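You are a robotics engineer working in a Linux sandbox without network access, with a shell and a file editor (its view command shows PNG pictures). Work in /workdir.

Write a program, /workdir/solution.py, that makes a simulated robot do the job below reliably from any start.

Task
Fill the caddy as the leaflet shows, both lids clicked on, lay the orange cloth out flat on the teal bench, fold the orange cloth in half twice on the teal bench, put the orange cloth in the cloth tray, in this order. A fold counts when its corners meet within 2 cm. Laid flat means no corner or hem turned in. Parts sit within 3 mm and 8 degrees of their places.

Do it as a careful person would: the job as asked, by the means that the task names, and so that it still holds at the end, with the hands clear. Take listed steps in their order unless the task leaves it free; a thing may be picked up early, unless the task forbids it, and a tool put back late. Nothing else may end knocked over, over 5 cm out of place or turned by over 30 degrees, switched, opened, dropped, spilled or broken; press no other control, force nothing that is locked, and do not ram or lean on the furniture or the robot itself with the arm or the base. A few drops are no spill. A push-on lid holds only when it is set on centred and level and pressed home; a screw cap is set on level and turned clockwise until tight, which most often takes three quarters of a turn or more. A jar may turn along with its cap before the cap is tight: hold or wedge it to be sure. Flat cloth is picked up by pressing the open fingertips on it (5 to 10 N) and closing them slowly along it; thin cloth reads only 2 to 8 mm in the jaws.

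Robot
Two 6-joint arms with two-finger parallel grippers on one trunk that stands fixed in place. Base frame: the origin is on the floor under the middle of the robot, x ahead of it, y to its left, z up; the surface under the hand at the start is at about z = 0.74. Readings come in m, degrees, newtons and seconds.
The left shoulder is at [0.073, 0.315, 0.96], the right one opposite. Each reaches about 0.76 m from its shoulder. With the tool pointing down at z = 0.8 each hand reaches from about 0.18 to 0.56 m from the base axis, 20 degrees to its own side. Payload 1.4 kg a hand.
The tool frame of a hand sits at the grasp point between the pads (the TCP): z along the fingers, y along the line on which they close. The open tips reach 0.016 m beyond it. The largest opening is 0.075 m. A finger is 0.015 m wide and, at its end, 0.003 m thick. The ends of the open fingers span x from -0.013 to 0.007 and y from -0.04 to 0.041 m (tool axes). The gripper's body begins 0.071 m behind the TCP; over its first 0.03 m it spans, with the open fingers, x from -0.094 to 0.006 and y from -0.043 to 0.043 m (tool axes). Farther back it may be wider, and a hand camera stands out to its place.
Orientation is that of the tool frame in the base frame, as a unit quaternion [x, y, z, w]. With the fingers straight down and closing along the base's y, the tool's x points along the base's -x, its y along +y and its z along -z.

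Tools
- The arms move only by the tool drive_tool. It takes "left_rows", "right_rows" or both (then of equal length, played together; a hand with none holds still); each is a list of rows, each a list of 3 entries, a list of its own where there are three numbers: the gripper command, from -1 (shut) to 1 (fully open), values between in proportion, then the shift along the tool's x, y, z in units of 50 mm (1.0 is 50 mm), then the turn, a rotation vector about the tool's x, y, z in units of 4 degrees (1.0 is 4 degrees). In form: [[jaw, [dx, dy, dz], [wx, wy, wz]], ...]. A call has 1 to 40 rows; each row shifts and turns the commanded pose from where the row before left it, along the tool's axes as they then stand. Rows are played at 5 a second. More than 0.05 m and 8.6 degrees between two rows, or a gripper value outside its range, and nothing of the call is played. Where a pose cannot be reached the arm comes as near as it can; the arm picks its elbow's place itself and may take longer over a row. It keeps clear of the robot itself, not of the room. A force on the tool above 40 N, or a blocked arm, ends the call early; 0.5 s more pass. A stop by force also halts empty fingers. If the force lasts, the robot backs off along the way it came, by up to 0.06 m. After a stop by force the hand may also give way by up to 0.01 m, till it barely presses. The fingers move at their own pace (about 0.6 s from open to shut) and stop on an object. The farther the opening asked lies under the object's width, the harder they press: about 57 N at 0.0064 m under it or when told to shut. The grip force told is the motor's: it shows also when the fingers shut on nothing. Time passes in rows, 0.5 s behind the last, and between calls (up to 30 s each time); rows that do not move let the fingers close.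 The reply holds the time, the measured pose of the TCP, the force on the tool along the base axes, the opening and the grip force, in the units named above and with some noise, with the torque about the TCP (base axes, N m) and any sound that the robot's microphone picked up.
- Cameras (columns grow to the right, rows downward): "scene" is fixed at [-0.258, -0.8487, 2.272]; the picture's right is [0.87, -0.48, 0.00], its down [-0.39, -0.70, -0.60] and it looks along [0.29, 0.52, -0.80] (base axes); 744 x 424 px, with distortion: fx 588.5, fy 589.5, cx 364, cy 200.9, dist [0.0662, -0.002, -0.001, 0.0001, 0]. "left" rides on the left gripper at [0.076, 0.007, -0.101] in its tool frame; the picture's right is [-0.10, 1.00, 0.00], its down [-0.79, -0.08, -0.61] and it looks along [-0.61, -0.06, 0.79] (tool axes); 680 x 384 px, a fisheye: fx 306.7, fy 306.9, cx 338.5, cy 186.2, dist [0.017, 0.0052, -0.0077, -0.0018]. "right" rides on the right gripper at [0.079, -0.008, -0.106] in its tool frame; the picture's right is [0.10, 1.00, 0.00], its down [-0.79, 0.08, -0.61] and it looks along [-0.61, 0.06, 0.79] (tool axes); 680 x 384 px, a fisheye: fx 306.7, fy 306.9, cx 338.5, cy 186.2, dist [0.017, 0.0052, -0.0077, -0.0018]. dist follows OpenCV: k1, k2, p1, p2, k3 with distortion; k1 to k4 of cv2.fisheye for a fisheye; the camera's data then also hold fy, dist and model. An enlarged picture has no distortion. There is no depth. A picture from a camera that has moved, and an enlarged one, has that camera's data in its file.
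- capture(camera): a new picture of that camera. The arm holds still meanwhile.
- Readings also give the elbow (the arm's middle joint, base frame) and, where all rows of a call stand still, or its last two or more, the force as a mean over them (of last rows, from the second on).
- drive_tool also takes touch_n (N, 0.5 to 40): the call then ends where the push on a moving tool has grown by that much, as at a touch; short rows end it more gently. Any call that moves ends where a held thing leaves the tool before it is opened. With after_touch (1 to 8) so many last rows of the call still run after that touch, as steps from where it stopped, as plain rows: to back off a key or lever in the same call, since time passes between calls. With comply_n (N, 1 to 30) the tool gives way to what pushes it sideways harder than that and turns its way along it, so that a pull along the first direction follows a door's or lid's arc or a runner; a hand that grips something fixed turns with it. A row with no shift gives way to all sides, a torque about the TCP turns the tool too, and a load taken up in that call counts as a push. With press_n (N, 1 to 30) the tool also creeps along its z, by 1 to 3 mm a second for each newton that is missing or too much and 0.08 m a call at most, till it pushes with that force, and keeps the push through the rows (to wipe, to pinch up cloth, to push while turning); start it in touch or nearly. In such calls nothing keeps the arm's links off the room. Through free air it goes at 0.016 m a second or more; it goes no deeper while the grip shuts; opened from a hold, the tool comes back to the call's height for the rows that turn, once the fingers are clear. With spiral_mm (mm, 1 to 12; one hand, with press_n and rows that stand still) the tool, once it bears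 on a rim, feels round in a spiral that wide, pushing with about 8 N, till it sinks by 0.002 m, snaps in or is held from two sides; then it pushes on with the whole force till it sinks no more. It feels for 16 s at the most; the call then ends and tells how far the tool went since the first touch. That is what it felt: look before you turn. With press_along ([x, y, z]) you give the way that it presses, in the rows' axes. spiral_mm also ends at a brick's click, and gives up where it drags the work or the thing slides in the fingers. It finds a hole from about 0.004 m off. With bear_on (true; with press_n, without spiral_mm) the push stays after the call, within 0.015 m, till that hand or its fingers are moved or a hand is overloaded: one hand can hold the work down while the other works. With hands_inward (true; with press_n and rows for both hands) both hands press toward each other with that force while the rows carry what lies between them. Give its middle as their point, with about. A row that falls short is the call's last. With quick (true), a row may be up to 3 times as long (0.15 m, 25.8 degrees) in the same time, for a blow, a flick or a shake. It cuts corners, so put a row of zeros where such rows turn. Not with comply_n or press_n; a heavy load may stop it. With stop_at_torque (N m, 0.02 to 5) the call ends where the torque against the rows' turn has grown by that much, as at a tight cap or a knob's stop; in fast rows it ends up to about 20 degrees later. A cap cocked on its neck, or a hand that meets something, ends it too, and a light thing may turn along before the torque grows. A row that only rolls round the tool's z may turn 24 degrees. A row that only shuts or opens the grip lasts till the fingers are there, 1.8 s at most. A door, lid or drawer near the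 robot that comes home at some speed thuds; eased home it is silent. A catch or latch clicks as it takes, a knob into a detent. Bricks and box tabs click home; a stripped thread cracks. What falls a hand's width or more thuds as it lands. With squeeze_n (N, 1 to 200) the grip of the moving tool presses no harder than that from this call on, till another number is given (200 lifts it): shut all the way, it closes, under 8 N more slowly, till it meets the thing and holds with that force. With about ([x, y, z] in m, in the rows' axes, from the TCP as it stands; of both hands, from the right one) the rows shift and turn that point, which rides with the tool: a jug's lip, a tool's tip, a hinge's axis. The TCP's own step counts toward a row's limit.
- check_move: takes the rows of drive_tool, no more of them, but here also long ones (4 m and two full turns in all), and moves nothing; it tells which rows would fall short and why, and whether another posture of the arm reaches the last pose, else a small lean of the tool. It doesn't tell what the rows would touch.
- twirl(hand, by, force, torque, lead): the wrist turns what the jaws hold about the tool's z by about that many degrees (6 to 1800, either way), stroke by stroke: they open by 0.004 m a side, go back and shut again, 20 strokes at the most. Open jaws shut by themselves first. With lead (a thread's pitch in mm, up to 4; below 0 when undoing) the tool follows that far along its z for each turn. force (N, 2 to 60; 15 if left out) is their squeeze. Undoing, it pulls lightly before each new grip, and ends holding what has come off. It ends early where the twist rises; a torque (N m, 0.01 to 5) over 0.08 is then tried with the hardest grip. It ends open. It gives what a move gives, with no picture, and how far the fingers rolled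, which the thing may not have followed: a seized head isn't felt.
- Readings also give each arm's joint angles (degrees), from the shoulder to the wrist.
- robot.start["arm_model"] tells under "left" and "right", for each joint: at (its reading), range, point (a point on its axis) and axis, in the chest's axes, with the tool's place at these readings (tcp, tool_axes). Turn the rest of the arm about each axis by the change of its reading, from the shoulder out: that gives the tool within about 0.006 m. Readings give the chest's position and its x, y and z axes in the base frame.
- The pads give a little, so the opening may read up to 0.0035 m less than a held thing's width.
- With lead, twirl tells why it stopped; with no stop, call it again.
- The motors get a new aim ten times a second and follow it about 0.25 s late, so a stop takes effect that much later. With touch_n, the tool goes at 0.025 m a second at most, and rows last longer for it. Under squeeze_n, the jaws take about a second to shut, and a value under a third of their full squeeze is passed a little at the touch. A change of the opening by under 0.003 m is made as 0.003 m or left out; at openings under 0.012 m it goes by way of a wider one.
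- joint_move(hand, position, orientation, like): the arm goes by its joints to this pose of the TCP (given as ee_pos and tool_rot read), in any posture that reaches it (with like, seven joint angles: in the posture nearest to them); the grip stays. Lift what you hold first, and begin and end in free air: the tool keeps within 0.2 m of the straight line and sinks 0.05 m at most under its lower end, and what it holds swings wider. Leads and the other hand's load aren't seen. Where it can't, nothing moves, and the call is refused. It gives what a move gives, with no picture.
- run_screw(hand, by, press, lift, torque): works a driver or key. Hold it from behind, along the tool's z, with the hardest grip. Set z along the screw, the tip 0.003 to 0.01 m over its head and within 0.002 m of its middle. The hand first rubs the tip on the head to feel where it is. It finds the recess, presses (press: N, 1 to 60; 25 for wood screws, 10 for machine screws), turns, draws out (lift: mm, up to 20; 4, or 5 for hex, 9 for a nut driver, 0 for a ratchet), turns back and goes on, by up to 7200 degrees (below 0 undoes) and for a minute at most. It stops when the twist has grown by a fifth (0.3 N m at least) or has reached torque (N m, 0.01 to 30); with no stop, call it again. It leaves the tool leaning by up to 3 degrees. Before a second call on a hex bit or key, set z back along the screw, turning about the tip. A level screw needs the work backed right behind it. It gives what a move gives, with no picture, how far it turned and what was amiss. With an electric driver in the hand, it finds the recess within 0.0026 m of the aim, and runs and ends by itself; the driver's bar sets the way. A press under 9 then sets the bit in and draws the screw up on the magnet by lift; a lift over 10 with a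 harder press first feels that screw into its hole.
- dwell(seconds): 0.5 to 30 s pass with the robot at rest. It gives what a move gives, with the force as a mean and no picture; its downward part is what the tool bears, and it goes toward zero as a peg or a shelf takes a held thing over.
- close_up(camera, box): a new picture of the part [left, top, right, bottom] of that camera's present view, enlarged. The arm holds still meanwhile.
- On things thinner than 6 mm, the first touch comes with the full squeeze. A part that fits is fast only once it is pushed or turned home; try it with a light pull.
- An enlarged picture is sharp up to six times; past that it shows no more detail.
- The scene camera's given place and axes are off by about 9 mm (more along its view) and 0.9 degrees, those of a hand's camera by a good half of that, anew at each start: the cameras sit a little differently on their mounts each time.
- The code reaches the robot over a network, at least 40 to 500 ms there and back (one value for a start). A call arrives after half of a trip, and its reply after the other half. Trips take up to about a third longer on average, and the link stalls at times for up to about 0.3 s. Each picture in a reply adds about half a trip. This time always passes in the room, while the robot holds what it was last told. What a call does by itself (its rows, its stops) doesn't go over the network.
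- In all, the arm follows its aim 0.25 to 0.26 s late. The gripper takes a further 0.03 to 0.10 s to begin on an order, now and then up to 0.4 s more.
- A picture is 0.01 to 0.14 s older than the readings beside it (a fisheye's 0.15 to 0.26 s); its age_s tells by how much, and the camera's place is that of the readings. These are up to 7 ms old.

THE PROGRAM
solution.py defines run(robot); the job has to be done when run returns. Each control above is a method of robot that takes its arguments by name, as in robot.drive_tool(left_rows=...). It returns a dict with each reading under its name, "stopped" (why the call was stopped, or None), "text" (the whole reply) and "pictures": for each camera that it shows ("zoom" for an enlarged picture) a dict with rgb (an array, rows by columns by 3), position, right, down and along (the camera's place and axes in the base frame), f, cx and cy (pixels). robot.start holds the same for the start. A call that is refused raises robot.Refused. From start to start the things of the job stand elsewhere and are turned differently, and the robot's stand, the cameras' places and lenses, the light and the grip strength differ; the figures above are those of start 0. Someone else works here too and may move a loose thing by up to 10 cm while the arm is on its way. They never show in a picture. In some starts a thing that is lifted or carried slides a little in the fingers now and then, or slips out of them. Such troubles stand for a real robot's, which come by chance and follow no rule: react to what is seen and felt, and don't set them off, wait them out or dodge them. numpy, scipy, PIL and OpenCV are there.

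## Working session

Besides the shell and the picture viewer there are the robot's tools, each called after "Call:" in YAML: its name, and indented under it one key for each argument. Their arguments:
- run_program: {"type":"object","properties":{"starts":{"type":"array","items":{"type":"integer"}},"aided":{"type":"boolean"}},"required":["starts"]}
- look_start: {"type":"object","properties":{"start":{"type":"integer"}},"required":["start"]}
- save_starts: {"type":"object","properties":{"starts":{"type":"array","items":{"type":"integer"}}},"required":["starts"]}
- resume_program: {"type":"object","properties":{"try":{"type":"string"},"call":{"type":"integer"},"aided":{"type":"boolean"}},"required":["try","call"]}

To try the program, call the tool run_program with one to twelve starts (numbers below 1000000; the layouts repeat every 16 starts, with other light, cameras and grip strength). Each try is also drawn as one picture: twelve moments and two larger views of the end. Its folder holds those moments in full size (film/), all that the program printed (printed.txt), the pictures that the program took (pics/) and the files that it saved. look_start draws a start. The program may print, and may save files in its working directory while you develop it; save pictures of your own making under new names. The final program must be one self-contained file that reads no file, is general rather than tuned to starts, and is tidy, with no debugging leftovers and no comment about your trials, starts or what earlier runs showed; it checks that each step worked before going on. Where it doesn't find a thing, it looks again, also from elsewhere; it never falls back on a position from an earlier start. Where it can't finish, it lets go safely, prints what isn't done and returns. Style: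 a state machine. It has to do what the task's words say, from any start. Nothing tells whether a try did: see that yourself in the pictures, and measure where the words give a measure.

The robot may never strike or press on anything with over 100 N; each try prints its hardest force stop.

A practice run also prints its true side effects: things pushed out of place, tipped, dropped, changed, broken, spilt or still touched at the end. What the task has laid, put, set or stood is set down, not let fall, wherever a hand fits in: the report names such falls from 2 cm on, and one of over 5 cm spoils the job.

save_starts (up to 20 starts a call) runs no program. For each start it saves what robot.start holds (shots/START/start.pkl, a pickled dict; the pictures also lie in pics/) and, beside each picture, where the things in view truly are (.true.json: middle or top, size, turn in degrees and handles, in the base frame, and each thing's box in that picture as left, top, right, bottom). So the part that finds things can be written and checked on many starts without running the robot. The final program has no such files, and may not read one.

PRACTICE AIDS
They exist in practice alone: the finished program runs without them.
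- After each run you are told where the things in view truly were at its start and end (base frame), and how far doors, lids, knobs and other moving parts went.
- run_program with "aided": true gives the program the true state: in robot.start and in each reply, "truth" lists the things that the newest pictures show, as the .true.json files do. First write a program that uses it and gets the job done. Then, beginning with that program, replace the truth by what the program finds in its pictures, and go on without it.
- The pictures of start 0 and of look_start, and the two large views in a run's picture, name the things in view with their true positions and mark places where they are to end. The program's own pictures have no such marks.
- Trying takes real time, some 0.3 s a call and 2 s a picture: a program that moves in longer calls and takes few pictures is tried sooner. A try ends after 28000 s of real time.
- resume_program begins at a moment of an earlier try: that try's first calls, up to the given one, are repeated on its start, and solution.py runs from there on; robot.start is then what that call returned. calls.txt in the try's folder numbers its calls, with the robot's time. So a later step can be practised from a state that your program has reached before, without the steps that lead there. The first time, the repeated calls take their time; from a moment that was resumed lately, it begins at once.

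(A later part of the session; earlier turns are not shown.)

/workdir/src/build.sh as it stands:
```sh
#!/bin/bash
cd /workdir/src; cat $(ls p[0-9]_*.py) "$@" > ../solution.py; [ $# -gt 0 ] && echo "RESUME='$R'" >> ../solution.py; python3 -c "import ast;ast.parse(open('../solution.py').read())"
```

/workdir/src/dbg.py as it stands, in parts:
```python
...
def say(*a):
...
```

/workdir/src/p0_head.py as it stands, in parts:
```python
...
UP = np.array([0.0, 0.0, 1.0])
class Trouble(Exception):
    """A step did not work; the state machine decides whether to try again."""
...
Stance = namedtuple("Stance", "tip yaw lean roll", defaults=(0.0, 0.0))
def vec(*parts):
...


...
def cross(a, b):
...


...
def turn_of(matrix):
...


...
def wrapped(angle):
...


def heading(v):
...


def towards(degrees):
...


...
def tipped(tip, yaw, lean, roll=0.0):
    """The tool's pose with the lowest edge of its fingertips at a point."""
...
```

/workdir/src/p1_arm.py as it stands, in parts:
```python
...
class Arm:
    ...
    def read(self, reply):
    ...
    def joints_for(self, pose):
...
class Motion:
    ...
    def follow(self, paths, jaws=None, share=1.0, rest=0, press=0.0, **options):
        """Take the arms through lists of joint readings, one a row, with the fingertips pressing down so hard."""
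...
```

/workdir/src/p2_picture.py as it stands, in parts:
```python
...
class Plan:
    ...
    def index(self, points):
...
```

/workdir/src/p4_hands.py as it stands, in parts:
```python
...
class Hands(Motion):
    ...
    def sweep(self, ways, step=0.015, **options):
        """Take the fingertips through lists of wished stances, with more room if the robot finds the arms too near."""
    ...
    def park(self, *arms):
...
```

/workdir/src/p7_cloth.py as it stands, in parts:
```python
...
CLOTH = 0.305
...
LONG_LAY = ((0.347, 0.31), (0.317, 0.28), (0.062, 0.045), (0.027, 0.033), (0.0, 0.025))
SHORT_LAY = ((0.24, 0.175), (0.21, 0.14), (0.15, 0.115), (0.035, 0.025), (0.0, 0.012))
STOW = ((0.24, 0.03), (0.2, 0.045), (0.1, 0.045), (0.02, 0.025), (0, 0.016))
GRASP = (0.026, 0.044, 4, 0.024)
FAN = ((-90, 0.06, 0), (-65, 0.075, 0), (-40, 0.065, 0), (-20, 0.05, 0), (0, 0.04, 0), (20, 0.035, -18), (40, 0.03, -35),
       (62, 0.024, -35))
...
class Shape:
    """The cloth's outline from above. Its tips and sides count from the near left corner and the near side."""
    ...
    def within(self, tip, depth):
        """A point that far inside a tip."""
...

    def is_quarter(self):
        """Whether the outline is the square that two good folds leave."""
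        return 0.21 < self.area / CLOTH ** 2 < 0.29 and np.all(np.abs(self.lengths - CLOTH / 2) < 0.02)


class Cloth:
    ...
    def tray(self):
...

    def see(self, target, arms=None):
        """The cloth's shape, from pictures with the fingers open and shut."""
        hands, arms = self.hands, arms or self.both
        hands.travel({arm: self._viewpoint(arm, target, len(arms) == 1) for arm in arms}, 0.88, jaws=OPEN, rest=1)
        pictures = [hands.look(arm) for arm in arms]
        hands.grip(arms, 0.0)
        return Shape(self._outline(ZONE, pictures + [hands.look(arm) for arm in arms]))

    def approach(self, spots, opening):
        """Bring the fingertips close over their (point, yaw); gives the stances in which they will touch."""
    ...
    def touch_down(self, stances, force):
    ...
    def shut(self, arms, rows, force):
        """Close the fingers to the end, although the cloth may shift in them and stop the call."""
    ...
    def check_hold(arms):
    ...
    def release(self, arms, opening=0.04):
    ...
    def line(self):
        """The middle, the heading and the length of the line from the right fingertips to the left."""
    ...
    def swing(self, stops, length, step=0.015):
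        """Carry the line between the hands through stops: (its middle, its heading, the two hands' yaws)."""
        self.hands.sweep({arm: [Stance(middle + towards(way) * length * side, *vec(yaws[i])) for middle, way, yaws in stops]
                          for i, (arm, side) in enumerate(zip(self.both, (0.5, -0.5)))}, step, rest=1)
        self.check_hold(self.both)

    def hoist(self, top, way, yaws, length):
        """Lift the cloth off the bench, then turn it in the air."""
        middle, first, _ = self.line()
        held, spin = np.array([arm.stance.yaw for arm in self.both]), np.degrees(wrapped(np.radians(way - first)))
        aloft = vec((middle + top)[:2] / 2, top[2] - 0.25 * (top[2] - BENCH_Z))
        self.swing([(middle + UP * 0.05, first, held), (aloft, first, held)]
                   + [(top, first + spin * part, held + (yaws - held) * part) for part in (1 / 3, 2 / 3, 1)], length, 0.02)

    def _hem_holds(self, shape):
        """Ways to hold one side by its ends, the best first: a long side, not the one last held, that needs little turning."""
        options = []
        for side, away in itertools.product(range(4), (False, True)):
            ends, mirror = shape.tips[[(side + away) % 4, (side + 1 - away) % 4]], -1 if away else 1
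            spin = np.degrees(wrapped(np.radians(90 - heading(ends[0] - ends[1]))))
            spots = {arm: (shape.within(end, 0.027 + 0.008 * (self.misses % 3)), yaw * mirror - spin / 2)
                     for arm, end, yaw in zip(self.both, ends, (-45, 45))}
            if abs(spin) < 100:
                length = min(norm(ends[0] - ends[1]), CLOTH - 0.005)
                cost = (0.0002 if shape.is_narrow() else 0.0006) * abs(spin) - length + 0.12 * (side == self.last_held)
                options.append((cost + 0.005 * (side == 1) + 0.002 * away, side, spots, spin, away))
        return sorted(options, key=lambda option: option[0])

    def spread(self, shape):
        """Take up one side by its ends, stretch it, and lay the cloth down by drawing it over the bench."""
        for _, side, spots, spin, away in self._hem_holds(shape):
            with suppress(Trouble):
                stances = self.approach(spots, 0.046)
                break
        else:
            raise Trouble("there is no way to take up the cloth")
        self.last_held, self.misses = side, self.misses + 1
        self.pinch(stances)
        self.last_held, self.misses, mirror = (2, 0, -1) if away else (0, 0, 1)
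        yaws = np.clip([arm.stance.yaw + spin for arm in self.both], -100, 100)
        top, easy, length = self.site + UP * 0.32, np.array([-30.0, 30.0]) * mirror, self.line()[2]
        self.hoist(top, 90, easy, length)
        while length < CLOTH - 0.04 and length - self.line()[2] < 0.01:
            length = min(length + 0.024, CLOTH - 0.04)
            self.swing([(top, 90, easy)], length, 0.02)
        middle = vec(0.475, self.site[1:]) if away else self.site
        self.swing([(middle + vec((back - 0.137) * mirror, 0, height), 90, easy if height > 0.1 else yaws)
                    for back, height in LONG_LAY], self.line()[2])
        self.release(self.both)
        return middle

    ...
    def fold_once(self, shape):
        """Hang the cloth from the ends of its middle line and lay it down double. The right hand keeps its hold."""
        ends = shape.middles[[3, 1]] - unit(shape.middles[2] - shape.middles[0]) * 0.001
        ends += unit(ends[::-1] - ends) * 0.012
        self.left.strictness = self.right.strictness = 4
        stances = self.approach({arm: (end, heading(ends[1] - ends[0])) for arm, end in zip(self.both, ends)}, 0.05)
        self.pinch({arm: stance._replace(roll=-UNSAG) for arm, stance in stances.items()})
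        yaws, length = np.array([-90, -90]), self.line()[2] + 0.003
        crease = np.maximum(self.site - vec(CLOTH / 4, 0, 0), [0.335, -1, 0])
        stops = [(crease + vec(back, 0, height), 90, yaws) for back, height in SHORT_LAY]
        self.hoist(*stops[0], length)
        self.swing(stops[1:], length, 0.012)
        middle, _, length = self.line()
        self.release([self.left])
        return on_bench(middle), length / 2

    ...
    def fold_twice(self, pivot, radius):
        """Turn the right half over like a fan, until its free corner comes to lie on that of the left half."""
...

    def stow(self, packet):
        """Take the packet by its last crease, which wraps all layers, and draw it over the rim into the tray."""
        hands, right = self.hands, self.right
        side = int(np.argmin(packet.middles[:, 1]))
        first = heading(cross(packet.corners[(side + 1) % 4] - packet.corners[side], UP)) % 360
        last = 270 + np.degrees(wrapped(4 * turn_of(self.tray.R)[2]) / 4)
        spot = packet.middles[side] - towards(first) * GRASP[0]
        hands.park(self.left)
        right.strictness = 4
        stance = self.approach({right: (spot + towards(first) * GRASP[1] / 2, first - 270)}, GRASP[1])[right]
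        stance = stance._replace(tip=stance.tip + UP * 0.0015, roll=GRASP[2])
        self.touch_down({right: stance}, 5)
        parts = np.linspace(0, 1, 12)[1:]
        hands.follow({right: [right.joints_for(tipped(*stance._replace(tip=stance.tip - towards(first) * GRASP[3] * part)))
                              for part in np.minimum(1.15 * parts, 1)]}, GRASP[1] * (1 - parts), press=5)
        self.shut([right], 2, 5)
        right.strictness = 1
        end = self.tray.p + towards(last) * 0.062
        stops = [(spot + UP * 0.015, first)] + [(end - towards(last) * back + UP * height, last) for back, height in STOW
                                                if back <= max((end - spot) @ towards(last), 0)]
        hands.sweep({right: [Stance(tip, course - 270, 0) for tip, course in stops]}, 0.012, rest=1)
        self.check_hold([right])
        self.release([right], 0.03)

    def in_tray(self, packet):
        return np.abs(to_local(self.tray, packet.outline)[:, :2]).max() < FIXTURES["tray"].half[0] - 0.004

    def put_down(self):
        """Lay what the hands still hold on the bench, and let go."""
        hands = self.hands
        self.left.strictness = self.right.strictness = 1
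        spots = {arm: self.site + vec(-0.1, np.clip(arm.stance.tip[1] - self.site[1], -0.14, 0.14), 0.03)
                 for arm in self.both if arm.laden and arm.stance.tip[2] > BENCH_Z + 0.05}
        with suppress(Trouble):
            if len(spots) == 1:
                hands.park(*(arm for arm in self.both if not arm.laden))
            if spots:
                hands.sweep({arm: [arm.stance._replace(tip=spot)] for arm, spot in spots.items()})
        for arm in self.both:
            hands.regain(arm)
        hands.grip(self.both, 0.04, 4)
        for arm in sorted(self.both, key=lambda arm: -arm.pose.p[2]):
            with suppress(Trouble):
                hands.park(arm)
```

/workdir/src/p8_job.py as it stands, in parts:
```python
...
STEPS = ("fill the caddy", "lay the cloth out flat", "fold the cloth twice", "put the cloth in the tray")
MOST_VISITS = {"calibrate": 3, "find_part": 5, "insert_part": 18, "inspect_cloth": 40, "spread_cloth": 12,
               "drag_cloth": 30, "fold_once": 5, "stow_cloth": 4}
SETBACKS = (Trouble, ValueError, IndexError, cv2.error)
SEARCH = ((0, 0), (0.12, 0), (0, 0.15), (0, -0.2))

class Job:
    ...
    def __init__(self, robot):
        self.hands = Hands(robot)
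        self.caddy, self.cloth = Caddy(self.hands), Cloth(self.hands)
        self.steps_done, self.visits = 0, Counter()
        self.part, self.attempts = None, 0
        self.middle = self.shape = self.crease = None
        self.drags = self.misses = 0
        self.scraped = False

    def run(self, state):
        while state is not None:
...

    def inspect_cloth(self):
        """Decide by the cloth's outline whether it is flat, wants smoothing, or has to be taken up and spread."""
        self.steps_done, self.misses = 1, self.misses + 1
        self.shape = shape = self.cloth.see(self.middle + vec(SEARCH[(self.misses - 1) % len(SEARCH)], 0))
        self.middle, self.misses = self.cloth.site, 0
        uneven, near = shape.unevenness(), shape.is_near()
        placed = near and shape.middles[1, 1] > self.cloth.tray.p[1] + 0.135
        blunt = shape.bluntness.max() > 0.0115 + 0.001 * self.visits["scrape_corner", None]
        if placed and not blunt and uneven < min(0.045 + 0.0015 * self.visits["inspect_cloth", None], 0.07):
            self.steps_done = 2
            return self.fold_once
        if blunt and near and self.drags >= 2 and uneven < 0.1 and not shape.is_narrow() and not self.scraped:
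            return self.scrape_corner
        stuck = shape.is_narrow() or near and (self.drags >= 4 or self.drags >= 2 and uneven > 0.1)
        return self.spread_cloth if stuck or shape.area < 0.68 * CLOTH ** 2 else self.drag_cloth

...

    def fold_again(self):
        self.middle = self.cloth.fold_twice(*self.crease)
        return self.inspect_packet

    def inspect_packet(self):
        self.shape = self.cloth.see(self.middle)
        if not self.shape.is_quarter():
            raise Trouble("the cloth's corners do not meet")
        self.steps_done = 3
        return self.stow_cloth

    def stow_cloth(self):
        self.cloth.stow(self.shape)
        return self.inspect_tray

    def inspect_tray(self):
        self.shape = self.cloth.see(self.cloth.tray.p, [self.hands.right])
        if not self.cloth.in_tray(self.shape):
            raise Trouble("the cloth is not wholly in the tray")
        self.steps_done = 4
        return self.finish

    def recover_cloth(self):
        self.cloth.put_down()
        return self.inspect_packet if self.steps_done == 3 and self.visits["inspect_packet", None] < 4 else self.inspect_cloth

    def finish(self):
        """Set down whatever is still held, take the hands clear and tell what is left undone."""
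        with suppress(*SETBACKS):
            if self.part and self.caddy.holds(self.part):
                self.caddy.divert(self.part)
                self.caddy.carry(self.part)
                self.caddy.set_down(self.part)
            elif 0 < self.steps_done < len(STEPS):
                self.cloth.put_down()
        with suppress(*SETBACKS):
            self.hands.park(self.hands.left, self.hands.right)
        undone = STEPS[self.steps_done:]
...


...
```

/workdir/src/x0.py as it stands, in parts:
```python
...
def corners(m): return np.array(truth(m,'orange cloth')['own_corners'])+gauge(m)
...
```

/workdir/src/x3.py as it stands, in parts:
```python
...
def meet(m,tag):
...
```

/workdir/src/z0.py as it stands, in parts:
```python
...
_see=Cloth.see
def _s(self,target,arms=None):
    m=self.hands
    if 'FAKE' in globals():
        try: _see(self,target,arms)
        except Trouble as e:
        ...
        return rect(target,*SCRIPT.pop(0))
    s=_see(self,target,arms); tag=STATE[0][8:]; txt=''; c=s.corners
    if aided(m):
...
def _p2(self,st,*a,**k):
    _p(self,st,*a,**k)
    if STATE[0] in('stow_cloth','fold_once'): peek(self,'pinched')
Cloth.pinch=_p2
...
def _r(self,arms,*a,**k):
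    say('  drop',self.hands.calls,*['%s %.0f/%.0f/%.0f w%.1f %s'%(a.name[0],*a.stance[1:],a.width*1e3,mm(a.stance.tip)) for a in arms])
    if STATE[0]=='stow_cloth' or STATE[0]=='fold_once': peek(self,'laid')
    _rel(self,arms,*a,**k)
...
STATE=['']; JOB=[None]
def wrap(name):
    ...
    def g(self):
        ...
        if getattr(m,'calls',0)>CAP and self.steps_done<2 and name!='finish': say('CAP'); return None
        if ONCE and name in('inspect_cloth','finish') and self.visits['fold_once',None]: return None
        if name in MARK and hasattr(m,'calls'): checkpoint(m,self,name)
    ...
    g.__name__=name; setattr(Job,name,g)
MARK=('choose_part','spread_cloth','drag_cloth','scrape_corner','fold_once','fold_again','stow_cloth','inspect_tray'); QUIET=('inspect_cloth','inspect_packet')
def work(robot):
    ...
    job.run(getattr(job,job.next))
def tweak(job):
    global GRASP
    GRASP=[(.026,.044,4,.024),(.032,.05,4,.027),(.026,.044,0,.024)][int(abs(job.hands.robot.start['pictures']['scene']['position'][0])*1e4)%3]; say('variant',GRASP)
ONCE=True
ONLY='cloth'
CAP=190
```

View /workdir/v/a.png

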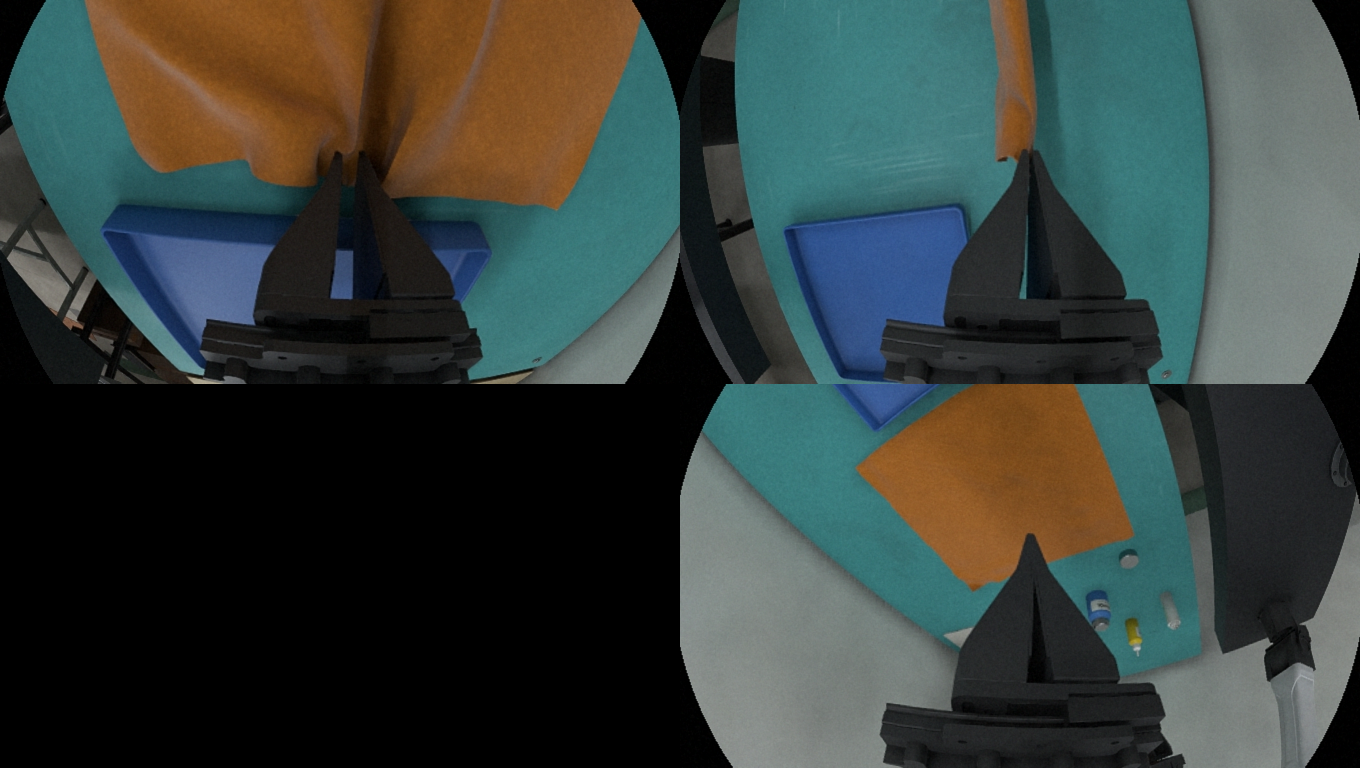

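```bash
cd /workdir/src; cp p7_cloth.py old7k.txt; python3 - <<'E'
import re
s=open('p7_cloth.py').read()
def rep(a,b):
    global s
    assert s.count(a)==1,(s.count(a),a)
    s=s.replace(a,b)
rep('''SHORT_LAY = ((0.24, 0.175), (0.21, 0.14), (0.15, 0.115), (0.035, 0.025), (0.0, 0.012))''',
'''SHORT_LAY = ((0.24, 0.175, 40), (0.21, 0.14, 35), (0.15, 0.115, 25), (0.035, 0.025, 8), (0.0, 0.012, 0))''')
rep('''GRASP = (0.026, 0.044, 4, 0.024)
''','''GRASP = (0.028, 0.044, 0.007, 0.014)
CORNER = (0.031, 0.056, 0.042)
''')
rep('''        """Carry the line between the hands through stops: (its middle, its heading, the two hands' yaws)."""
        self.hands.sweep({arm: [Stance(middle + towards(way) * length * side, *vec(yaws[i])) for middle, way, yaws in stops]
''','''        """Carry the line between the hands through stops: (its middle, its heading, the two hands' yaws, their roll)."""
        self.hands.sweep({arm: [Stance(middle + towards(way) * length * side, yaws[i], 0, roll) for middle, way, yaws, roll in stops]
''')
rep('''    def hoist(self, top, way, yaws, length):''','''    def hoist(self, top, way, yaws, roll, length):''')
rep('''        self.swing([(middle + UP * 0.05, first, held), (aloft, first, held)]
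                   + [(top, first + spin * part, held + (yaws - held) * part) for part in (1 / 3, 2 / 3, 1)], length, 0.02)''',
'''        self.swing([(middle + UP * 0.05, first, held, 0.2 * roll), (aloft, first, held, 0.7 * roll)]
                   + [(top, first + spin * part, held + (yaws - held) * part, roll) for part in (1 / 3, 2 / 3, 1)], length, 0.02)''')
rep('''shape.within(end, 0.027 + 0.008 * (self.misses % 3))''','''shape.within(end, CORNER[0] + (0, -0.01, 0.008)[self.misses % 3])''')
rep('''self.approach(spots, 0.046)''','''self.approach(spots, CORNER[1])''')
rep('''        self.hoist(top, 90, easy, length)
        while length < CLOTH - 0.04 and length - self.line()[2] < 0.01:
            length = min(length + 0.024, CLOTH - 0.04)
            self.swing([(top, 90, easy)], length, 0.02)''','''        self.hoist(top, 90, easy, 0, length)
        while length < CLOTH - CORNER[2] and length - self.line()[2] < 0.01:
            length = min(length + 0.024, CLOTH - CORNER[2])
            self.swing([(top, 90, easy, 0)], length, 0.02)''')
rep('''90, easy if height > 0.1 else yaws)''','''90, easy if height > 0.1 else yaws, 0)''')
rep('''        yaws, length = np.array([-90, -90]), self.line()[2] + 0.003
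''','''        self.left.strictness = self.right.strictness = 1
        if max(arm.width for arm in self.both) > 0.0045:
            raise Trouble("the cloth has bunched in the fingers")
        yaws, length = np.array([-90, -90]), self.line()[2] + 0.003
''')
rep('''90, yaws) for back, height in SHORT_LAY]''','''90, yaws, roll) for back, height, roll in SHORT_LAY]''')
a=s.index('    def stow(self, packet):'); b=s.index('    def in_tray')
s=s[:a]+'''    def take_packet(self, packet):
        """Pin the packet with one finger while the other, tilted down on the bench, pushes the last crease up to it."""
        hands, right = self.hands, self.right
        side = int(np.argmin(packet.middles[:, 1]))
        out = heading(cross(packet.corners[(side + 1) % 4] - packet.corners[side], UP)) % 360
        spot = packet.middles[side] - towards(out) * GRASP[0]
        hands.park(self.left)
        right.strictness = 4
        stance = self.approach({right: (spot + towards(out) * GRASP[1] / 2, out - 270)}, GRASP[1])[right]
        right.strictness = 1
        openings = np.linspace(GRASP[1], 0, 12)
        steps = np.minimum(GRASP[2], 0.3 * openings)
        rolls = np.degrees(np.arcsin(GRASP[2] / np.maximum(openings, GRASP[2] / 0.3)))
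        leads = np.minimum(np.arange(12) / 2, 1) * GRASP[3]
        first, *rest = (stance._replace(tip=spot + towards(out) * (opening / 2 - lead) + UP * (step / 2 + 0.001), roll=roll)
                        for opening, step, roll, lead in zip(openings, steps, rolls, leads))
        self.touch_down({right: first}, 4)
        hands.follow({right: [right.joints_for(tipped(*stance)) for stance in rest]}, openings[1:], press=4)
        self.shut([right], 2, 4)

    def stow(self):
        """Draw the held packet over the rim into the tray."""
        right, way = self.right, 270 + np.degrees(wrapped(4 * turn_of(self.tray.R)[2]) / 4)
        held, end = right.stance, self.tray.p + towards(way) * 0.062
        stops = [Stance(end - towards(way) * back + UP * height, way - 270, 0, 10) for back, height in STOW
                 if back <= max((end - held.tip) @ towards(way), 0)]
        self.hands.sweep({right: [held._replace(tip=held.tip + UP * 0.015)] + stops}, 0.012, rest=1)
        self.check_hold([right])
        self.release([right], 0.03)

'''+s[b:]
rep('''    def see(self, target, arms=None):
        """The cloth's shape, from pictures with the fingers open and shut."""
        hands, arms = self.hands, arms or self.both
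''','''    def see(self, target):
        """The cloth's shape, from pictures with the fingers open and shut."""
        hands, arms = self.hands, self.both if target[1] > self.tray.p[1] + 0.1 else [self.right]
''')
rep('''        return 0.21 < self.area / CLOTH ** 2 < 0.29 and np.all(np.abs(self.lengths - CLOTH / 2) < 0.02)''',
'''        return 0.23 < self.area / CLOTH ** 2 < 0.275 + slack and 0.139 - slack < self.lengths.min() and self.lengths.max() < 0.163 + slack''')
rep('''def is_quarter(self):''','''def is_quarter(self, slack):''')
open('p7_cloth.py','w').write(s)

s=open('p8_job.py').read()
a=s.index('    def inspect_cloth(self):'); b=s.index('        uneven, near =')
s=s[:a]+'''    def find_cloth(self):
        """Look where the cloth was left; after each look in vain, somewhere else."""
        self.misses += 1
        self.shape = self.cloth.see(self.middle + vec(SEARCH[(self.misses - 1) % len(SEARCH)], 0))
        self.middle, self.misses = self.cloth.site, 0
        return self.shape

    def inspect_cloth(self):
        """Decide by the cloth's outline whether it is flat, wants smoothing, or has to be taken up and spread."""
        self.steps_done, self.folded = 1, False
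        shape = self.find_cloth()
'''+s[b:]
a=s.index('    def fold_again(self):'); b=s.index('    def finish(self):')
s=s[:a]+'''    def fold_again(self):
        self.middle, self.folded = self.cloth.fold_twice(*self.crease), True
        return self.inspect_packet

    def inspect_packet(self):
        """A packet that is out of square is spread and folded anew."""
        shape = self.find_cloth()
        self.middle = shape.centre
        if not shape.is_quarter(0.002 * (self.visits["fold_again", None] - 1)):
            print("The cloth's corners do not meet.")
            return self.inspect_cloth
        self.steps_done = 4 if self.cloth.in_tray(shape) else 3
        return self.finish if self.steps_done == 4 else self.take_packet

    def take_packet(self):
        self.cloth.take_packet(self.shape)
        return self.stow_packet

    def stow_packet(self):
        self.middle = self.cloth.tray.p
        self.cloth.stow()
        return self.inspect_packet

    def recover_cloth(self):
        self.cloth.put_down()
        return self.inspect_packet if self.folded else self.inspect_cloth

'''+s[b:]
rep('''self.scraped = False

    def run''','''self.scraped = self.folded = False

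    def run''')
rep('''MOST_VISITS = {"calibrate": 3, "find_part": 5, "insert_part": 18, "inspect_cloth": 40, "spread_cloth": 12,
               "drag_cloth": 30, "fold_once": 5, "stow_cloth": 4}''','''MOST_VISITS = {"calibrate": 3, "find_part": 5, "insert_part": 18, "inspect_cloth": 70, "spread_cloth": 25,
               "drag_cloth": 45, "fold_once": 8, "inspect_packet": 16, "take_packet": 8, "recover_cloth": 25}''')
rep('''SEARCH = ((0, 0), (0.12, 0), (0, 0.15), (0, -0.2))''','''SEARCH = ((0, 0), (0.12, 0), (0, 0.15), (0, -0.25))''')
open('p8_job.py','w').write(s)

s=open('z0.py').read()
rep('def _s(self,target,arms=None):','def _s(self,target):')
rep('try: _see(self,target,arms)','try: _see(self,target)')
rep("s=_see(self,target,arms); tag=STATE[0][8:]","s=_see(self,target); tag='tray' if target[1]<self.tray.p[1]+.1 else STATE[0][8:]")
s=s.replace("'stow_cloth','inspect_tray')","'take_packet')").replace("STATE[0]=='stow_cloth' or","STATE[0]=='stow_packet' or").replace('stow_cloth','take_packet')
rep("if ONCE and name in('inspect_cloth','finish') and self.visits['fold_once',None]: return None","if ONCE and name in('inspect_cloth','finish') and self.visits['fold_again',None]: return None")
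a=s.index('def tweak(job):'); b=s.index('ONCE=True')
s=s[:a]+'''def tweak(job):
    global GRASP,CORNER
    k=int(abs(job.hands.robot.start['pictures']['scene']['position'][0])*1e4)
    GRASP=[(.028,.044,.007,.014),(.036,.052,.008,.014)][k%2]; CORNER=[(.031,.056,.042),(.024,.054,.034)][k//2%2]; say('variant',GRASP,CORNER)
    Shape.is_quarter=lambda s,k:True
'''+s[b:]
rep('CAP=190','CAP=200')
open('z0.py','w').write(s)
E
R= ./build.sh dbg.py x0.py z0.py; cd ../dev; for xy in .44,.1 .54,0 .54,.2; do S='[(.09,.11,10),(.152,.152),(.076,.076),(.076,.076)]' XY=$xy G="TROU|EXC|calls|done|drop|pinch|shut" W=150 bash dry.sh 0 | tr '|' '\n'; done
```

```text
== 0
calls 80 t 184 
   pinch 44 l -58/18/-0 w2.0 [300, 90, 731] r 32/0/-0 w2.0 [341, -97, 730] 
   drop 50 l -68/-0/-0 w2.0 [253, 137, 765] r 22/-8/0 w2.0 [255, -125, 765] 
   pinch 66 l -90/0/-2 w2.0 [382, 146, 729] r -90/1/-3 w2.0 [379, -138, 730] 
   drop 68 l -90/-0/-0 w2.0 [335, 149, 752] 
   drop 81 r 82/4/-35 w2.0 [336, 153, 764] 
   shut w2.0 -0/-0/15 
   drop 103 r -0/0/10 w2.0 [335, -362, 756] 
 
== 0
calls 78 t 179 
   pinch 44 l -52/17/-0 w2.0 [340, -6, 724] r 26/-3/0 w2.0 [381, -193, 730] 
   drop 50 l -62/-0/-0 w2.0 [293, 37, 765] r 16/0/0 w2.0 [293, -226, 765] 
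   pinch 66 l -90/-0/-2 w2.0 [421, 48, 724] r -90/1/-2 w2.0 [421, -239, 728] 
   drop 68 l -90/-0/-0 w2.0 [354, 50, 752] 
   drop 81 r 82/0/-35 w2.0 [356, 53, 764] 
   shut w2.0 -0/-0/16 
   drop 101 r -0/0/10 w2.0 [435, -462, 756] 
 
== 0
calls 79 t 182 
   pinch 44 l -52/18/-1 w2.0 [339, 188, 732] r 26/-4/-0 w2.0 [380, 4, 723] 
   drop 51 l -62/-0/-0 w2.0 [293, 236, 765] r 16/-0/-0 w2.0 [293, -26, 765] 
   pinch 67 l -90/1/-3 w2.0 [420, 244, 729] r -84/-3/-3 w2.0 [418, -41, 723] 
   drop 69 l -90/-0/-0 w2.0 [353, 249, 752] 
   drop 83 r 88/24/-35 w2.0 [355, 253, 764] 
   shut w2.0 -1/21/14 
   drop 102 r -0/0/10 w2.0 [435, -262, 756] 
 
```

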